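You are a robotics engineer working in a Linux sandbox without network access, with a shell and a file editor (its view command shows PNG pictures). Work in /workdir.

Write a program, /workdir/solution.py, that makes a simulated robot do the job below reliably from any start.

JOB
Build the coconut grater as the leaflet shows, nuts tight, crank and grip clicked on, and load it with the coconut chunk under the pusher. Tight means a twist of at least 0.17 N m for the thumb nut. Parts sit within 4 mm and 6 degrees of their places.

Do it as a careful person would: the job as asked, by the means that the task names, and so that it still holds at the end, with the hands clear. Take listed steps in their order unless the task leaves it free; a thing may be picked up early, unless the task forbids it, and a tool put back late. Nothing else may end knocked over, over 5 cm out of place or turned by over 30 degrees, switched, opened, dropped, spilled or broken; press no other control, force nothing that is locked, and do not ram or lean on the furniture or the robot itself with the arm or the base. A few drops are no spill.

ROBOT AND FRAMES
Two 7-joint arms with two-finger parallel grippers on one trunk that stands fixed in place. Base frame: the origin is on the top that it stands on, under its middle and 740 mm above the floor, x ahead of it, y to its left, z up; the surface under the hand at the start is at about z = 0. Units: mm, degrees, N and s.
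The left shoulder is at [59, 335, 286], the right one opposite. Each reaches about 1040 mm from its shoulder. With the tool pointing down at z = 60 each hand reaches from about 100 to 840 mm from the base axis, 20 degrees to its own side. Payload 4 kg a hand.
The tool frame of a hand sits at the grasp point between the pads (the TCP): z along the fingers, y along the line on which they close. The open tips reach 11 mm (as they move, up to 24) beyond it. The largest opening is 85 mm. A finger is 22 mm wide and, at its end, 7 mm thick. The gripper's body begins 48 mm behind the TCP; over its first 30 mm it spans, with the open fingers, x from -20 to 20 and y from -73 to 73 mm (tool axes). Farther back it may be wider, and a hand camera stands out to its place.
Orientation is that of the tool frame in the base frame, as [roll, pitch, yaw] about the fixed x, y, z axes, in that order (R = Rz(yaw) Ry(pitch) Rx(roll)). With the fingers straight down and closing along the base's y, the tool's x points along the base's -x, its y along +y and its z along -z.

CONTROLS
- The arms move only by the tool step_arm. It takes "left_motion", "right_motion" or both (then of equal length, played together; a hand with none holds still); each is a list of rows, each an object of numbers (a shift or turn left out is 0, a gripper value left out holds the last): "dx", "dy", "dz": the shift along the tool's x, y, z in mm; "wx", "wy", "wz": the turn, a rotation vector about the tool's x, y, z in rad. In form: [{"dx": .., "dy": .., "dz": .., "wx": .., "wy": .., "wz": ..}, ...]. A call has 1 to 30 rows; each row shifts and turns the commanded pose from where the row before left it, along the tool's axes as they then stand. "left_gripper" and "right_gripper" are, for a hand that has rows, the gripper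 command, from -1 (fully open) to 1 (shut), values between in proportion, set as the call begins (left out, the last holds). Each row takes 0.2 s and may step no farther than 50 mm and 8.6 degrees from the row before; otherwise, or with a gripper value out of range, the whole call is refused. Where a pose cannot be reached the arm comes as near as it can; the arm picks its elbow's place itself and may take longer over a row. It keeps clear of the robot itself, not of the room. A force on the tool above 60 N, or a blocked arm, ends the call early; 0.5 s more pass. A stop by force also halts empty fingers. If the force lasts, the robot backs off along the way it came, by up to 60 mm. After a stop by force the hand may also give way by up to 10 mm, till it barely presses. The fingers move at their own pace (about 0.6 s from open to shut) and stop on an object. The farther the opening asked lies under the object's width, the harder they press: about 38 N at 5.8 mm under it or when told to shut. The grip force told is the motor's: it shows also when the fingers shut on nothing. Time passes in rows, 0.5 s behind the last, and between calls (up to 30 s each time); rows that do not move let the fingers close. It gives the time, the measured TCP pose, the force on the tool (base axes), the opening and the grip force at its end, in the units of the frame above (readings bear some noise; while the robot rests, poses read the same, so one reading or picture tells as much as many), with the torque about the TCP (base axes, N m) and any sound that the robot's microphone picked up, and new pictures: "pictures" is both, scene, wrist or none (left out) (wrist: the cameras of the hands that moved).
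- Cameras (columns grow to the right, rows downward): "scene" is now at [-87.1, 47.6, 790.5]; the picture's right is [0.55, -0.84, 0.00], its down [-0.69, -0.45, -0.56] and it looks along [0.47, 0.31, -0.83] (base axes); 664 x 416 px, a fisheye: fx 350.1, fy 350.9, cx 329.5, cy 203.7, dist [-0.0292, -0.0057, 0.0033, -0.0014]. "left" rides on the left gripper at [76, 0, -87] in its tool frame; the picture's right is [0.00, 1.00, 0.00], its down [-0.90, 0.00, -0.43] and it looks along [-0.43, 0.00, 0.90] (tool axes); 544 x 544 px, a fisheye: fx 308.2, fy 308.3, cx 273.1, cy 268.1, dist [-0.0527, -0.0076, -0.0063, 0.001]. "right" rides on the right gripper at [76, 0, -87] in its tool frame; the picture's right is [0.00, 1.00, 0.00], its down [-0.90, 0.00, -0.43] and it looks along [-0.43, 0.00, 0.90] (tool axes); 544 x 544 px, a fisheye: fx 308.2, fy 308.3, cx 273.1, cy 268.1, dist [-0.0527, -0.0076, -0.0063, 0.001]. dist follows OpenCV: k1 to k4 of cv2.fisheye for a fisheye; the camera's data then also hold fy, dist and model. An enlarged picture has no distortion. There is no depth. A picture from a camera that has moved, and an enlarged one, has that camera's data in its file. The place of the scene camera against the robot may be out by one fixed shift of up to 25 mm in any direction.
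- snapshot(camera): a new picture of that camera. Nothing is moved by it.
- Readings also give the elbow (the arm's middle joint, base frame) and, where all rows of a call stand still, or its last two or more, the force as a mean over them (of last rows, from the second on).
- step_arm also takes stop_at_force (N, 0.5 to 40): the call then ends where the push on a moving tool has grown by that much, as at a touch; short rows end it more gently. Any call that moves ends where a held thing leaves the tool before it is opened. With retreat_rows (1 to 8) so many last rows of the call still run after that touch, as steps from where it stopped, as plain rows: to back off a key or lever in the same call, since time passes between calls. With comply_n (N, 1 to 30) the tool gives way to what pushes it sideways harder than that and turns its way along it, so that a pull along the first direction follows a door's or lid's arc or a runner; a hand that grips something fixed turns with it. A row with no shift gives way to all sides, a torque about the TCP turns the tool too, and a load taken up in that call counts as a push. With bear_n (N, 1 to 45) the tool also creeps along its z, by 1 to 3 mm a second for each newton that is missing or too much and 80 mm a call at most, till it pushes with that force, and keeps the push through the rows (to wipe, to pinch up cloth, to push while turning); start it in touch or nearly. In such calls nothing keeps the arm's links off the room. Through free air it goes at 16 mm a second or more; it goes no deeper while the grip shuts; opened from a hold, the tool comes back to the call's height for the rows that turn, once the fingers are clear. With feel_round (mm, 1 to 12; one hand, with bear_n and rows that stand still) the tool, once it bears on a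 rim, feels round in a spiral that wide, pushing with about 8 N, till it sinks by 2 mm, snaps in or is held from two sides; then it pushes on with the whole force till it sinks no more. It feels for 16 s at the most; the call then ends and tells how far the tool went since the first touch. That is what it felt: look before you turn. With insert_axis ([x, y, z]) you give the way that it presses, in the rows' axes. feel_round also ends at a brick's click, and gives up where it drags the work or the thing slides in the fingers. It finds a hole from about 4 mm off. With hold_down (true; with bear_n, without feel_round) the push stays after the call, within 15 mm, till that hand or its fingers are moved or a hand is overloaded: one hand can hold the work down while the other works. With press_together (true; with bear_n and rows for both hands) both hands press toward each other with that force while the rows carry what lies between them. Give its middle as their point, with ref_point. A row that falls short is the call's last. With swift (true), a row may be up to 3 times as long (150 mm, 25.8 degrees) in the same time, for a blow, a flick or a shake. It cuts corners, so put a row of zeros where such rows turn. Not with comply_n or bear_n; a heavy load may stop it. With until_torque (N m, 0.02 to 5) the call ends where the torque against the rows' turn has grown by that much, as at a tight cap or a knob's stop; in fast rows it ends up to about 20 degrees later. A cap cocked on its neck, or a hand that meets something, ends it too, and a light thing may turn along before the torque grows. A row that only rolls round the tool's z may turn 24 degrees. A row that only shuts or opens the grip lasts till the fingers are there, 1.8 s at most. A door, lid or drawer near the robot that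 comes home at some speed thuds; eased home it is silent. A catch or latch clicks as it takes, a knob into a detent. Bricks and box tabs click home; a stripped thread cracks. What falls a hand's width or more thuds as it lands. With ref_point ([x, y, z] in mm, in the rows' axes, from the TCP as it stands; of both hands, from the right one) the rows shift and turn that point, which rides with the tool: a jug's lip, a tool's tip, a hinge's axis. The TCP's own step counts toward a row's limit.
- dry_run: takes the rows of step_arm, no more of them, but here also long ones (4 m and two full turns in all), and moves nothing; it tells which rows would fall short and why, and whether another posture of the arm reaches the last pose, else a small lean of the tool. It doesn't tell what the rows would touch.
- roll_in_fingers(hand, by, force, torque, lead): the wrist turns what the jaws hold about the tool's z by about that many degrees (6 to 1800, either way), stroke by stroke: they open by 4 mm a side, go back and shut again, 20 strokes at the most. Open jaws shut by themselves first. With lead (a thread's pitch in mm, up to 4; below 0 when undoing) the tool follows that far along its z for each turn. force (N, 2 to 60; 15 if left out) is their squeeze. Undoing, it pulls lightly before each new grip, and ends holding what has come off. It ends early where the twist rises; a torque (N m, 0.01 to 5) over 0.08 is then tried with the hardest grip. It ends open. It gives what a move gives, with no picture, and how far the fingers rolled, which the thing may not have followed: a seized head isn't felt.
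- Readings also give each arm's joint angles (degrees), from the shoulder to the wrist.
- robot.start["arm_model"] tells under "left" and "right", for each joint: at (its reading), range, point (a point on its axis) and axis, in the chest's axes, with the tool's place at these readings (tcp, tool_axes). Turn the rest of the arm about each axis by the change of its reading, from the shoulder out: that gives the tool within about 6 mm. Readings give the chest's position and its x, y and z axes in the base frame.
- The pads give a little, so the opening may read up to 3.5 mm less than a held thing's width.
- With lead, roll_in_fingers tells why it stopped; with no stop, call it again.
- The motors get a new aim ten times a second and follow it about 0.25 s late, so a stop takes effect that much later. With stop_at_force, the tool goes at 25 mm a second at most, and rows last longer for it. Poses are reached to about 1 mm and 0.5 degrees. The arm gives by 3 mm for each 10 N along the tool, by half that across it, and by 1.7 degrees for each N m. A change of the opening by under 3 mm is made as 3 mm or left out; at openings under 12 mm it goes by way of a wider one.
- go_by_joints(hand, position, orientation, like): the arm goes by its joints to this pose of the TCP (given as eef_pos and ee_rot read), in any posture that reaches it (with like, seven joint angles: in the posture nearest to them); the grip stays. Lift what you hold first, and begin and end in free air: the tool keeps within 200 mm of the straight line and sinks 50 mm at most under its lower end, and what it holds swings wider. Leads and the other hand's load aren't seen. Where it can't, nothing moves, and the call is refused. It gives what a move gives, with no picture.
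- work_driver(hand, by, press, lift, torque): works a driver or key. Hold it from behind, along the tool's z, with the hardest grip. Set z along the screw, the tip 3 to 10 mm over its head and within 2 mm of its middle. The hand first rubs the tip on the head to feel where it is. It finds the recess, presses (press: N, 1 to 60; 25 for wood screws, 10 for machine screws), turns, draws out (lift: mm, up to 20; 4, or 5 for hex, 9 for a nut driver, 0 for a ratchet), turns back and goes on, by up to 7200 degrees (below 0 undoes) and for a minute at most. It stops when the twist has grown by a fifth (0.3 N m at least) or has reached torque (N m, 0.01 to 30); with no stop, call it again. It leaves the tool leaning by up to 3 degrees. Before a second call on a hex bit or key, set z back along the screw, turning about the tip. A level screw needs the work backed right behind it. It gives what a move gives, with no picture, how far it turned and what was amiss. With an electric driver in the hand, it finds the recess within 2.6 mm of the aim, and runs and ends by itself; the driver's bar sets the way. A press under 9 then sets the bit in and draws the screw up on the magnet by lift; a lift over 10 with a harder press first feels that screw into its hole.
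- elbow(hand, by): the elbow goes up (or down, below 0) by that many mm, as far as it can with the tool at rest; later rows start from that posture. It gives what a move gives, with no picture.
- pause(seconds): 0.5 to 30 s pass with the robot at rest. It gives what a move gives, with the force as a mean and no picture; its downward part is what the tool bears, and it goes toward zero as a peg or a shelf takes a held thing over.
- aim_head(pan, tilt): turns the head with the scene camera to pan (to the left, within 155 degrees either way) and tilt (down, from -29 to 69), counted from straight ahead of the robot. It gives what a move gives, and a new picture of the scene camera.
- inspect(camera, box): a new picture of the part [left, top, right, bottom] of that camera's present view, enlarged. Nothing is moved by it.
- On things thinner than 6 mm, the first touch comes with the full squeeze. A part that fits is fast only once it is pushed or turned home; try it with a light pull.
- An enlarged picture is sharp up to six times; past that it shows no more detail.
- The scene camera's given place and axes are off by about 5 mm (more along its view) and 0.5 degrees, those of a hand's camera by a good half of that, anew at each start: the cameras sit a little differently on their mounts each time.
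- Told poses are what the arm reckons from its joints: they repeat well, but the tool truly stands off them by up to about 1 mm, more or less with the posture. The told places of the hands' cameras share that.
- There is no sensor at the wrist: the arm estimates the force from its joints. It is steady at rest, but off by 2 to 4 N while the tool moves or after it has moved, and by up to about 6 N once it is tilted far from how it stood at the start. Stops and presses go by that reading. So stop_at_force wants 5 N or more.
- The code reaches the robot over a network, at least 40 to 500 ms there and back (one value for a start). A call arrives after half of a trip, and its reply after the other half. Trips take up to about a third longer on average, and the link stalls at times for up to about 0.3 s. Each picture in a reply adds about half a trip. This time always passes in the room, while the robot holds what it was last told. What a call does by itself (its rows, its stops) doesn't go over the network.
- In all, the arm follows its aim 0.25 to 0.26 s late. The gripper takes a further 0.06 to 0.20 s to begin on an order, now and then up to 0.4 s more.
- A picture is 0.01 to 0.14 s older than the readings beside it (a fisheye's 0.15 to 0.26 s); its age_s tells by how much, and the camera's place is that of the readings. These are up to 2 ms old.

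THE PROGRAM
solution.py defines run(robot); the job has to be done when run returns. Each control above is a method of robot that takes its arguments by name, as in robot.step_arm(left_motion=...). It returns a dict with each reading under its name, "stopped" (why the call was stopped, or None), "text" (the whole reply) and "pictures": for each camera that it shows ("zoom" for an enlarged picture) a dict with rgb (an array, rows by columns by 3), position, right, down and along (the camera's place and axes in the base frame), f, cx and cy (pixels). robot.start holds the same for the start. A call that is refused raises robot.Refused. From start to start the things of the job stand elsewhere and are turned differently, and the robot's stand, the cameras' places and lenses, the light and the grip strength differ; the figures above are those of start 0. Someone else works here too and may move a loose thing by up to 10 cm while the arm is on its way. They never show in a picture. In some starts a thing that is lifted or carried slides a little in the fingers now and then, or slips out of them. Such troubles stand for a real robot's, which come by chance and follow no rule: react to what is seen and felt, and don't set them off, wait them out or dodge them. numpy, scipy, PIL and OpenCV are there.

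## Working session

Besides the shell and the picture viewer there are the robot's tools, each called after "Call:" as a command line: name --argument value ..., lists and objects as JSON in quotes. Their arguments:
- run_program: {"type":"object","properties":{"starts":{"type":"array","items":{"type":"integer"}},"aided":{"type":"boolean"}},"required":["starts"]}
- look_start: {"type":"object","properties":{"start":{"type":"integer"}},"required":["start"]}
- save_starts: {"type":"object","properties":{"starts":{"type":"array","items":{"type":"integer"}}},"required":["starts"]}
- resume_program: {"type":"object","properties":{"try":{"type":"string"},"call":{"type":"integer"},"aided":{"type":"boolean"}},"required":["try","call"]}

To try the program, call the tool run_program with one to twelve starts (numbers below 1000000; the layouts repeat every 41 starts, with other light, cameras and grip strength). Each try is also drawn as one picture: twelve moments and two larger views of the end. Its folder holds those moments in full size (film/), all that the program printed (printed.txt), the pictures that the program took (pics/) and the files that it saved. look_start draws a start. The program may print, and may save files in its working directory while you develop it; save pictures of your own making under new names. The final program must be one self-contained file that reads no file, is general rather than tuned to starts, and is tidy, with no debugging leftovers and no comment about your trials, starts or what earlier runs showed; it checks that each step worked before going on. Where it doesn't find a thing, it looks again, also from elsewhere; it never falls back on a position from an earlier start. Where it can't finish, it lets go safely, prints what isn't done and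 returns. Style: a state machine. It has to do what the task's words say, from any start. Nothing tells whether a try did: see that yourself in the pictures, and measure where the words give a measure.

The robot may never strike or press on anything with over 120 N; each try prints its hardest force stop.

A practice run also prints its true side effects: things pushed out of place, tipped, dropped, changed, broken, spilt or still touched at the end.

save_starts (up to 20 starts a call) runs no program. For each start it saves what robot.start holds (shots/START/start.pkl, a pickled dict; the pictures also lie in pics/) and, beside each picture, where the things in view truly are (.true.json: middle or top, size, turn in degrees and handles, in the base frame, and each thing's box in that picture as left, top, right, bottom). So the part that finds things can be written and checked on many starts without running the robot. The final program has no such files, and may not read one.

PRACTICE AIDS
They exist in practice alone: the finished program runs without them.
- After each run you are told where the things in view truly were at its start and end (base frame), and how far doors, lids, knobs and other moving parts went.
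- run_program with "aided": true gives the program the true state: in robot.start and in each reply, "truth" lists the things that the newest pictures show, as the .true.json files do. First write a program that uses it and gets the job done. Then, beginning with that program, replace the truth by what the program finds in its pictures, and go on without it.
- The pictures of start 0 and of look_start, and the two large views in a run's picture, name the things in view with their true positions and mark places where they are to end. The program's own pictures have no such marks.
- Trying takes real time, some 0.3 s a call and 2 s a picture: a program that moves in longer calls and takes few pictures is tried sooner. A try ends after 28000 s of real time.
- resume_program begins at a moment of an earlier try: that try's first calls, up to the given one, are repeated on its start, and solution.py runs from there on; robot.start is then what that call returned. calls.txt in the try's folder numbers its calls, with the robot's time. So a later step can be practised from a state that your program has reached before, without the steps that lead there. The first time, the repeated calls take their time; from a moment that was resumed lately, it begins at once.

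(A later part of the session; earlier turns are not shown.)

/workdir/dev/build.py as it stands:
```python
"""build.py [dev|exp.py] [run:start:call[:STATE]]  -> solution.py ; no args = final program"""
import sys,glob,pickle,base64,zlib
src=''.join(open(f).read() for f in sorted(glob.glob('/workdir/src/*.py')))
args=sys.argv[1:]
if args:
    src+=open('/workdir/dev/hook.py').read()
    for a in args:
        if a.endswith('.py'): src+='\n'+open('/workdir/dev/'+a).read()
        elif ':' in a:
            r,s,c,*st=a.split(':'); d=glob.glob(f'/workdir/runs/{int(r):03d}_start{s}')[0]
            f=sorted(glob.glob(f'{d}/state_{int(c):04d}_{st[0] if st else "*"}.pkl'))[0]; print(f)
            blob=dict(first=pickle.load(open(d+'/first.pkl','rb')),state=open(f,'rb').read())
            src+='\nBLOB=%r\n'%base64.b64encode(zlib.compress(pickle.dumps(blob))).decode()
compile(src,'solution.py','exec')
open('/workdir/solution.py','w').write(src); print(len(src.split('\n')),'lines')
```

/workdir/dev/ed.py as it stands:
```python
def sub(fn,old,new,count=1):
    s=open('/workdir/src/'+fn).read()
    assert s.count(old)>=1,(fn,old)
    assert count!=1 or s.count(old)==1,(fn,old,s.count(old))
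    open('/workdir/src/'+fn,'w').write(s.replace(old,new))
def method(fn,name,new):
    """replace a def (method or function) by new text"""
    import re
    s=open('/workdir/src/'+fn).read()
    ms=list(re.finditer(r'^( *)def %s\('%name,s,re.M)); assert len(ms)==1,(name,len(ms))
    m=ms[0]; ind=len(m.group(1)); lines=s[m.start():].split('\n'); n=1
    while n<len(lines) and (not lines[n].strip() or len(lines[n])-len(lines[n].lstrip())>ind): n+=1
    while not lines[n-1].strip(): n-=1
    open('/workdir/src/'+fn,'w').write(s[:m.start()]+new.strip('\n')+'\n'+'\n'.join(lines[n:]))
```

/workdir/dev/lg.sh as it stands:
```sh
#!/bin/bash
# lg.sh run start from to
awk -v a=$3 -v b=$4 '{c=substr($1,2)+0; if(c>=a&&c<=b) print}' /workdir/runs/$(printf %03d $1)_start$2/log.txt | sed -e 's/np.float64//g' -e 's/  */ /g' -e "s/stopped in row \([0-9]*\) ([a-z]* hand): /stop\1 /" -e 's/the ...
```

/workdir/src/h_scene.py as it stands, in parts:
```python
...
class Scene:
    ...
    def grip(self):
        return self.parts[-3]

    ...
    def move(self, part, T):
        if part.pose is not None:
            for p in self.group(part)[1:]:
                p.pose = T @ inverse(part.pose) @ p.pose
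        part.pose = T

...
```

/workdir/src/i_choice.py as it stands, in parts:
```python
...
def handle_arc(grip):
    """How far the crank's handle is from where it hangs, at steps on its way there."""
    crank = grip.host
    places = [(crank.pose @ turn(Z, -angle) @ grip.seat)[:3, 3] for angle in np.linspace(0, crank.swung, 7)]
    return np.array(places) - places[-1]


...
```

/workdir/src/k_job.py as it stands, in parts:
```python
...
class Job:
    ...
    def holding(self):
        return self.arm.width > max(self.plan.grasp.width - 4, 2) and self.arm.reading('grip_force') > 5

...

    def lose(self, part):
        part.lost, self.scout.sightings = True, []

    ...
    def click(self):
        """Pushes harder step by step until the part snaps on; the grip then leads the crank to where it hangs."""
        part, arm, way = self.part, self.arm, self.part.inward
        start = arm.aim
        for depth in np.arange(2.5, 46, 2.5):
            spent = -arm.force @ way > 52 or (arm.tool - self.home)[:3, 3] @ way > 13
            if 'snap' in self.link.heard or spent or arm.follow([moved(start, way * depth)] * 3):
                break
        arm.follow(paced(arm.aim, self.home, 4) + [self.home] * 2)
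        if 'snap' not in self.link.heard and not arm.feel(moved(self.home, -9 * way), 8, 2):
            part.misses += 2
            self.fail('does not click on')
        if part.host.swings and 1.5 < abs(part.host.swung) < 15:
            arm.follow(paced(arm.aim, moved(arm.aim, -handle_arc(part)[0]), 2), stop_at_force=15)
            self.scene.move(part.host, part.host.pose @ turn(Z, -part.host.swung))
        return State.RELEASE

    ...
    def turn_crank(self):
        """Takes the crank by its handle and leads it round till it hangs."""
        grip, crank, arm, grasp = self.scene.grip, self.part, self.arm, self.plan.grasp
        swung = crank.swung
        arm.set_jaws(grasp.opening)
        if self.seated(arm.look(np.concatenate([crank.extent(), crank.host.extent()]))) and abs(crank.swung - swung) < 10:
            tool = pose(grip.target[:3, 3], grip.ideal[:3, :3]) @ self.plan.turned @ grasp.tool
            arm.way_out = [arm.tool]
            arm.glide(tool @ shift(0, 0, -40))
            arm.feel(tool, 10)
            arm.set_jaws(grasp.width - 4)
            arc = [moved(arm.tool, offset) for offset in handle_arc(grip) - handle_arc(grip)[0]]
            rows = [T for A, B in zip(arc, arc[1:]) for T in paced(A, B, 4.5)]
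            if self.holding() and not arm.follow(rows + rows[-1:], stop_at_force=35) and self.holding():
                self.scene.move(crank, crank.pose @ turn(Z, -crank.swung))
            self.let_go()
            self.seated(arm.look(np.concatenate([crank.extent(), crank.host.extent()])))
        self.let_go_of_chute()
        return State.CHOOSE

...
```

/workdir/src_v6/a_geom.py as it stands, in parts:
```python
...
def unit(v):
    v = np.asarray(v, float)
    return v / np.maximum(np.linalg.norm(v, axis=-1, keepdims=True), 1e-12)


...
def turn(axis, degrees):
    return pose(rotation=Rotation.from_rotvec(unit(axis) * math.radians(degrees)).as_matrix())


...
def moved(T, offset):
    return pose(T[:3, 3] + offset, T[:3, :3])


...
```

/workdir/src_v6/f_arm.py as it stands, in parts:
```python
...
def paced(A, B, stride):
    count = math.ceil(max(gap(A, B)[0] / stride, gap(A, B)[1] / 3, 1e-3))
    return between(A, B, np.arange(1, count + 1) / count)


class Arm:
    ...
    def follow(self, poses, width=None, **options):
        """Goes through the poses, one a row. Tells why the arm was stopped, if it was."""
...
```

```bash
cd /workdir; dev/lg.sh 44 0 507 700 200 | grep -v "lag" | head -150
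```

```text
[507 1004s] step right 3 {} [435.9, 97.0, 165.6] F [-4.2, -24.7, 4.3] w 23.9 37.2 ['heard: snap']
[508 1006s] step right 8 {} [433.5, 90.2, 165.3] F [0.7, 2.5, -4.4] w 23.7 37.3 
[508 1006s] RELEASE crank 
[515 1021s] step left 21 {'t_force': 25} [435.4, 218.0, 312.5] F [-1.8, 0.9, -0.6] w 61.2 0.1 
[515 1021s] VERIFY crank 
[516 1021s] locate group 0.47 d[-0.1 -0.1 -0.1] r[ 0.3 -0.5 -0.1] #1
[516 1021s] locate group 0.55 d[0.1 0.3 0.2] r[-0.9 0.4 0.1] #2
[516 1021s] locate group 0.48 d[0.2 0.5 0.2] r[-0.3 0. 0.4] #3
[516 1021s] swing True 80.3 82:51 80:67 68:27 52:17 41:26 34:26 10:29 3:34 -5:29 -18:22 -37:26 err[-0.7 1.8 -1.5] y-1.0 t90 #4
[516 1021s] locate crank 0.67 d[-0.2 -0.3 0.4] r[ 0.1 -0.5 1. ] err[-0. 1. -1.2] y-1.0 t90 #5
[516 1021s] CHOOSE 
[516 1021s] GO_TO_CRANK crank 
[518 1030s] STEADY crank 
[521 1036s] locate base 0.83 d[ 0. -0.3 0. ] r[ 0. -0. -0.] err[ 0.2 0.7 -0.3] y-91.0 t0 #6
[523 1041s] step left 10 {'t_force': 10} [434.2, 164.4, 220.6] F [-3.1, 0.1, -0.3] w 61.2 0.0 
[525 1044s] TURN_CRANK crank 
[526 1045s] step right 3 {'gripper': 0.34} [500.9, 28.8, 243.9] F [-0.4, 0.3, -0.8] w 27.6 0.0 
[527 1045s] locate group 0.59 d[0. 0. 0.1] r[-0.1 -0.3 0.2] #7
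[527 1045s] locate group 0.67 d[0.5 0.1 0.3] r[-0.7 -0.1 -0.3] #8
[527 1045s] locate group 0.61 d[ 0.2 -0.4 0.3] r[-0.5 0. 0.5] #9
[527 1045s] swing True 82.0 82:60 77:40 58:34 48:28 34:36 23:31 18:30 -10:23 -13:28 -28:28 err[-0.3 0.4 0.2] y-1.0 t90 #10
[527 1045s] locate crank 0.71 d[ 0.1 -0.6 0.7] r[ 0.9 0.5 -0.1] err[-0.3 -0.3 0.5] y-1.0 t90 #11
[528 1048s] step right 6 {} [502.5, 59.0, 192.5] F [1.2, -0.2, -0.1] w 27.6 0.0 
[529 1051s] step right 8 {'t_force': 10} [502.7, 79.1, 157.8] F [1.2, 0.2, 0.8] w 27.6 0.1 
[530 1052s] step right 3 {'gripper': 0.91} [502.3, 79.6, 157.9] F [-0.8, 0.4, 0.5] w 8.1 31.5 
[531 1058s] step right 25 {'t_force': 35} [440.7, 77.9, 98.4] F [8.6, 0.9, -0.2] w 8.1 32.1 
[532 1060s] step right 4 {} [441.3, 77.9, 98.5] F [2.4, -0.1, 0.4] w 8.1 31.7 
[533 1061s] step right 3 {'gripper': 0.34} [441.3, 77.9, 98.7] F [0.8, -0.5, 0.4] w 28.3 0.0 
[534 1063s] step right 6 {} [439.5, 62.5, 125.5] F [1.8, -0.1, -0.2] w 28.3 0.0 
[535 1065s] step right 6 {} [437.1, 25.1, 189.4] F [-2.2, -0.1, 0.5] w 28.3 0.0 
[536 1065s] locate group 0.53 d[-0.1 0. -0. ] r[ 0.1 -0.2 -0.3] #12
[536 1065s] locate group 0.56 d[0.2 0. 0.1] r[-0.4 0.1 -0.5] #13
[536 1065s] locate group 0.38 d[ 0.1 -0.4 0.1] r[-0.2 0. 0.5] #14
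[536 1065s] swing True 10.0 -28:37 -4:36 8:37 10:79 30:28 err[-0.3 1.9 0.9] y3.0 t91 #15
[536 1065s] locate crank 0.75 d[ 0.1 -1. 0.4] r[ 1.2 0.2 -0.4] err[-0.3 1. 0.3] y3.0 t91 #16
[537 1067s] step left 4 {} [434.5, 164.4, 220.7] F [-4.2, -2.3, -2.1] w 42.1 37.5 
[538 1069s] step left 3 {'gripper': -0.45} [434.7, 164.7, 220.6] F [-3.6, -0.2, -2.1] w 62.3 0.0 
[539 1074s] step left 22 {'t_force': 25} [436.3, 218.1, 312.3] F [-3.1, 0.2, -2.2] w 62.3 0.1 
[539 1074s] CHOOSE 
[539 1074s] APPROACH crank grip 
[543 1090s] GRASP crank grip right 8.2 [0.2, 0.09, -0.98]
[545 1091s] locate grip 0.85 d[ 0.6 -1.4 -0.4] r[-0. -0. 0.7] err[1.4 0.1 0. ] y24.0 t88 #17
[547 1093s] locate grip 0.81 d[ 1.1 0.2 -0.1] r[ 0. -0. -0.6] err[ 2.4 0.6 -0.1] y24.0 t88 #18
[548 1096s] step right 10 {'t_force': 10} [193.8, -6.6, 27.6] F [0.5, 0.0, -0.3] w 35.6 0.1 
[549 1097s] step right 3 {'gripper': 1.0} [193.8, -6.7, 27.6] F [0.4, 0.2, 0.0] w 20.0 37.5 
[549 1097s] LIFT crank grip 
[551 1102s] CARRY crank grip 
[552 1102s] locate grip 0.78 d[-0.5 -0.7 -0. ] r[ 0. -0.3 -0.2] err[ 1.3 -0.5 -1.1] y14.0 t88 #19
[555 1116s] STEADY crank grip 
[558 1122s] locate base 0.85 d[-0.2 -0.1 0. ] r[-0. 0. 0.] err[-0. 0.6 -0.3] y-91.0 t0 #20
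[560 1126s] step left 9 {'t_force': 10} [433.5, 164.3, 220.8] F [-2.6, 0.3, -1.6] w 62.3 0.0 
[562 1130s] ALIGN crank grip right 2.1 [-0.08, 0.26, -0.96]
[563 1130s] locate grip 0.78 d[ 0. -0.2 0.2] r[-0. -0.1 -0.5] err[ 0.3 0.7 -0.1] y-4.0 t90 #21
[565 1132s] locate group 0.62 d[0.2 0.2 0. ] r[-0.3 -0.1 0.1] #22
[565 1132s] locate group 0.69 d[-0. 0.2 0. ] r[ 0.2 -0.5 -0.1] #23
[565 1132s] locate group 0.67 d[0.1 0.3 0.2] r[-0.3 0. 0.4] #24
[565 1132s] swing True 10.8 25:39 11:72 10:71 -7:22 -25:17 err[-0.9 2. -0.9] y2.0 t91 #25
[565 1132s] locate crank 0.68 d[-0. -1.2 -0. ] r[-0.2 -0.4 0. ] err[-0. 0.8 -1.1] y2.0 t91 #26
[565 1132s] locate crank 0.69 d[-0. -0.1 0. ] r[-0.1 -0.1 0. ] err[ 0. 0.6 -1. ] y2.0 t91 #27
[566 1132s] locate crankPEG 0.78 d[-0. 1.5 0.4] r[ 0. 1.1 -0. ] err[-0.6 2.1 -0.8] y2.0 t91 #28
[567 1135s] INSERT crank grip 
[569 1140s] step right 15 {'t_force': 8} [447.1, 87.5, 99.3] F [2.5, -2.3, 0.6] w 20.0 37.9 ['stop15 force
[569 1140s] CLICK crank grip 
[570 1142s] step right 3 {} [446.9, 89.0, 98.9] F [2.6, -4.8, 2.0] w 20.0 37.4 
[571 1143s] step right 3 {} [447.3, 89.4, 98.9] F [1.9, -6.7, 1.1] w 20.0 37.1 
[572 1144s] step right 3 {} [447.3, 90.4, 99.2] F [1.7, -9.8, 1.7] w 20.0 37.8 
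[573 1145s] step right 3 {} [447.6, 92.0, 99.0] F [1.8, -11.5, 2.7] w 20.0 38.1 
[574 1146s] step right 3 {} [447.7, 93.1, 98.9] F [1.1, -14.8, 3.1] w 20.0 37.4 
[575 1148s] step right 3 {} [447.9, 93.8, 99.1] F [0.0, -18.5, 3.2] w 20.0 38.0 ['heard: snap']
[576 1149s] step right 6 {} [447.0, 89.6, 98.6] F [2.6, -0.1, 0.6] w 20.0 37.7 
[577 1151s] step right 7 {'t_force': 15} [440.1, 89.3, 98.9] F [9.0, 1.0, 1.1] w 20.0 37.7 
[577 1151s] RELEASE crank grip 
[584 1165s] step left 20 {'t_force': 25} [436.0, 217.4, 311.5] F [-3.5, -0.2, -2.4] w 62.3 0.1 
[584 1165s] VERIFY crank grip 
[585 1165s] locate group 0.50 d[-0.1 0.1 0.1] r[-0.4 0. 0.1] #29
[585 1165s] locate group 0.42 d[0. 0.1 0.1] r[-0.4 -0.3 -0.2] #30
[585 1165s] locate group 0.41 d[ 0.1 -0. 0.1] r[-0.1 0. 0.3] #31
[585 1165s] swing True 6.6 -22:42 -12:34 7:84 7:83 26:39 err[-1.1 1.7 1.4] y4.0 t91 #32
[585 1165s] locate group 0.72 d[-0.1 0.3 0.2] r[ 1.3 0.2 -0.4] #33
[585 1165s] locate grip 0.85 d[-0.2 -0.3 1.8] r[-0.1 0. 0.4] err[-0.2 0.6 0.1] y-10.0 t91 #34
[585 1165s] CHOOSE 
[585 1165s] GO_TO_CRANK crank grip 
[587 1173s] STEADY crank 
[590 1179s] locate base 0.86 d[ 0.1 -0.4 -0.1] r[-0. 0. 0.1] err[ 0.1 -0.8 -0.5] y-91.0 t0 #35
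[592 1183s] step left 9 {'t_force': 10} [434.6, 164.0, 220.8] F [-1.1, -0.8, -1.9] w 62.1 0.0 
[594 1186s] TURN_CRANK crank 
[595 1188s] step right 3 {'gripper': 0.18} [467.1, 29.0, 181.6] F [1.3, 0.4, 0.1] w 35.2 0.1 
[596 1188s] locate group 0.63 d[0.1 0.1 0.1] r[-0.4 0.2 0.1] #36
[596 1188s] locate group 0.64 d[-0.1 0.2 0.2] r[-0.4 -0.3 -0.1] #37
[596 1188s] locate group 0.77 d[0.3 0.1 0.2] r[-0.5 0. 0.3] #38
[596 1188s] swing True 6.1 27:38 6:70 6:71 -11:31 -27:23 err[ 0.2 -0.1 1.4] y4.0 t91 #39
[596 1188s] locate group 0.80 d[-0.1 0. 0.4] r[ 1. -0.3 -0.5] #40
[597 1191s] step right 6 {} [454.9, 63.4, 129.8] F [1.4, 0.5, 1.5] w 35.2 0.0 
[598 1193s] step right 9 {'t_force': 10} [446.0, 83.9, 96.5] F [1.8, 0.6, -0.7] w 35.2 0.0 
[599 1194s] step right 3 {'gripper': 0.6} [446.1, 83.9, 96.6] F [0.7, -0.4, -1.3] w 20.7 18.1 
[600 1196s] step right 7 {'t_force': 35} [443.1, 83.4, 97.1] F [6.9, -0.6, -0.6] w 20.7 19.2 
[601 1198s] step right 3 {} [443.3, 83.4, 97.2] F [1.8, -1.2, -0.6] w 20.7 18.7 
[602 1199s] step right 3 {'gripper': 0.18} [443.6, 84.0, 98.3] F [1.4, -0.7, 0.1] w 35.2 0.0 
[603 1201s] step right 7 {} [449.8, 68.0, 123.0] F [1.0, -0.7, -0.2] w 35.2 0.0 
[604 1203s] step right 6 {} [465.2, 29.4, 185.8] F [0.1, -0.9, -0.1] w 35.2 0.1 
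[605 1203s] locate group 0.58 d[0.1 0.1 0.1] r[-0.2 0.4 0.1] #41
[605 1203s] locate group 0.57 d[0.1 0.4 0.1] r[-0.6 -0.5 2.1] #42
[605 1203s] locate group 0.46 d[ 0.2 -0.3 -0.1] r[0.4 0. 0.7] #43
[605 1203s] swing True 1.4 24:34 4:52 1:53 -14:34 -16:25 err[1.1 0.3 0.6] y5.0 t91 #44
[605 1203s] locate group 0.68 d[-1.2 0. 0.2] r[ 0.4 -1.3 -0.2] #45
[606 1206s] step left 3 {} [434.6, 164.0, 220.5] F [-1.8, -1.5, -1.9] w 42.1 37.7 
[607 1207s] step left 3 {'gripper': -0.45} [434.7, 164.0, 220.6] F [-1.4, -1.5, -2.2] w 62.3 0.1 
[608 1212s] step left 22 {'t_force': 25} [434.9, 217.0, 313.1] F [-3.0, 0.8, -1.0] w 62.3 0.1 
[608 1212s] CHOOSE 
[608 1212s] APPROACH coconut chunk 
[612 1224s] GRASP coconut chunk left 7.2 [0.08, -0.25, -0.97]
[614 1226s] locate chunk 0.96 d[ 0.9 0.4 -0.2] r[0. 0. 0.5] err[ 0.5 0.4 -0.5] y-72.0 t0 #46
[616 1228s] locate chunk 0.98 d[ 0. -0.3 -0.2] r[ 0. 0. -0.2] err[ 0.5 0.1 -0.7] y-72.0 t0 #47
[617 1231s] step left 10 {'t_force': 10} [530.1, 206.8, 40.8] F [-1.6, -0.2, -0.2] w 38.4 0.1 
[618 1232s] step left 3 {'gripper': 0.51} [530.3, 206.9, 42.4] F [-1.6, -0.5, 2.1] w 23.9 14.0 
[618 1232s] LIFT coconut chunk 
[620 1237s] CARRY coconut chunk 
[621 1237s] locate chunk 0.91 d[ 1.1 -0.9 -0.3] r[-1. -0.4 0.1] err[ 0.3 -0.2 -0.8] y-72.0 t0 #48
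[622 1239s] ALIGN coconut chunk left 0.7 [-0.0, -0.26, -0.97]
[623 1239s] locate chunk 0.73 d[ 0.4 -0.1 0.1] r[-0.2 -0.1 0. ] err[ 0.9 -1.5 -0.8] y-89.0 t0 #49
[623 1239s] locate chunk 0.76 d[0.3 2. 1.1] r[ 7.4 0.3 -0.1] err[ 0.9 -0.9 0.1] y-89.0 t0 #50
[624 1239s] locate base 0.70 d[0.1 1.2 0.1] r[ 0. 0. -0.1] err[ 0.2 0.4 -0.3] y-91.0 t0 #51
[625 1239s] locate group 0.67 d[ 0.1 -0.2 0.1] r[ 0.6 0.3 -1.6] #52
[625 1239s] locate group 0.73 d[0.1 0.4 0. ] r[-0.5 -0.5 1.8] #53
[625 1239s] locate hood 0.85 d[-0. 0.4 0.2] r[-0.2 0.1 0.1] err[-0.1 -0.7 -1.6] y-91.0 t0 #54
[625 1239s] locate hood 0.86 d[0. 0. 0.1] r[-0. 0. -0.] err[-0.1 -0.6 -1.6] y-91.0 t0 #55
[625 1239s] INSERT coconut chunk 
[627 1245s] step left 10 {'t_force': 8} [434.8, 164.5, 253.9] F [-1.6, 0.6, 0.1] w 23.9 14.1 
[627 1245s] RELEASE coconut chunk 
[631 1251s] VERIFY coconut chunk 
[632 1251s] locate group 0.65 d[ 0. -0.2 0.1] r[ 0.6 0.4 -1.3] #56
[632 1251s] locate group 0.70 d[-0.2 0.3 -0. ] r[-0.5 -0.5 1.5] #57
[632 1251s] locate group 0.80 d[-0.1 0.3 0. ] r[-0.1 0.1 0. ] #58
[632 1251s] locate chunk 1.00 d[ 0.4 1.5 -0.4] r[-0.6 0.5 2.3] err[ 0. -1. -1.9] y-89.0 t1 #59
[632 1251s] CHOOSE 
[632 1251s] APPROACH pusher 
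[633 1255s] GRASP pusher left 0.8 [-0.0, 0.0, -1.0]
[635 1256s] locate pusher 0.82 d[ 1.8 -0.9 -0.2] r[0. 0. 0.1] err[ 0.6 -0.2 -0.7] y171.0 t0 #60
[637 1258s] locate pusher 0.80 d[-0.3 -0. -0.1] r[ 0. 0. -0.1] err[ 0.3 -0.2 -0.8] y171.0 t0 #61
[638 1261s] step left 10 {'t_force': 10} [465.7, 1.5, 56.0] F [-1.9, 1.7, 0.0] w 46.0 0.0 
[639 1263s] step left 3 {'gripper': 1.0} [465.7, 1.5, 56.3] F [-2.0, 1.6, 0.4] w 32.0 38.0 
[639 1263s] LIFT pusher 
[641 1267s] CARRY pusher 
[642 1267s] locate pusher 0.88 d[ 0.6 -0.7 0. ] r[-0.6 0.9 0.1] err[ 0.2 -0.6 -0.3] y171.0 t1 #62
[643 1269s] ALIGN pusher left 0.3 [0.03, 0.01, -1.0]
[644 1269s] locate pusher 0.90 d[-0.1 -0.4 0.2] r[0.1 0.1 0.1] err[ 0.3 -1. -0.9] y179.0 t1 #63
[645 1269s] locate base 0.60 d[-0. -0.9 -0.1] r[ 0. -0. 0.1] err[ 0.2 -0.5 -0.4] y-91.0 t0 #64
[646 1269s] locate group 0.65 d[ 0.1 -0. 0. ] r[ 0.3 0.4 -0.7] #65
[646 1269s] locate group 0.74 d[-0.1 0.8 0. ] r[-0.3 -0.5 0.8] #66
[646 1269s] locate group 0.82 d[-0.3 0.3 0. ] r[-0. 0.2 0. ] #67
```

```bash
cd /workdir && python3 - <<'EOF'
exec(open('/workdir/dev/ed.py').read())
sub('k_job.py','''            arc = [moved(arm.tool, offset) for offset in handle_arc(grip) - handle_arc(grip)[0]]
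            rows = [T for A, B in zip(arc, arc[1:]) for T in paced(A, B, 4.5)]
            if self.holding() and not arm.follow(rows + rows[-1:], stop_at_force=35) and self.holding():
                self.scene.move(crank, crank.pose @ turn(Z, -crank.swung))
''','''            if self.holding():
                self.lead_round()
''')
sub('k_job.py','''            arm.follow(paced(arm.aim, moved(arm.aim, -handle_arc(part)[0]), 2), stop_at_force=15)
            self.scene.move(part.host, part.host.pose @ turn(Z, -part.host.swung))
''','''            self.lead_round()
''')
sub('k_job.py','''    def lose(self, part):''','''    def lead_round(self):
        """Leads the crank's handle round to where it hangs, and on by as much as a stiff crank lags behind."""
        arm, crank, offsets = self.arm, self.scene.grip.host, handle_arc(self.scene.grip)
        arc = [moved(arm.aim, offset - offsets[0]) for offset in offsets]
        rows = [T for A, B in zip(arc, arc[1:]) for T in paced(A, B, 4.5)]
        if not arm.follow(rows + rows[-1:], stop_at_force=35) and self.holding():
            onward = unit(offsets[-1] - offsets[-2])
            beyond = moved(arm.aim, onward * np.clip(-arm.force @ onward - 1.5, 0, 10))
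            arm.follow(paced(arm.aim, beyond, 3) + [beyond])
            self.scene.move(crank, crank.pose @ turn(Z, -crank.swung))

    def lose(self, part):''')
EOF
export OMP_NUM_THREADS=1; timeout 500 python3 dev/t17.py 2 14 22; python3 dev/build.py dev
```

```text
 2 l1 l1 r6 r3 r2 r5 r2 r2 r9 l11 l1 l2 10s
14 BASE(20,24:inf>1) l1 l1 [drum* l7] l3 r2 r2 [hood l8] r2 r2 l1 r2 r2 r7 l1 39s
22 l1 l1 [nut* r7] [pin r14] r4 r2 r2 l4 l1 l1 [crank l9] r2 r4 l1 l1 24s
2876 lines
```

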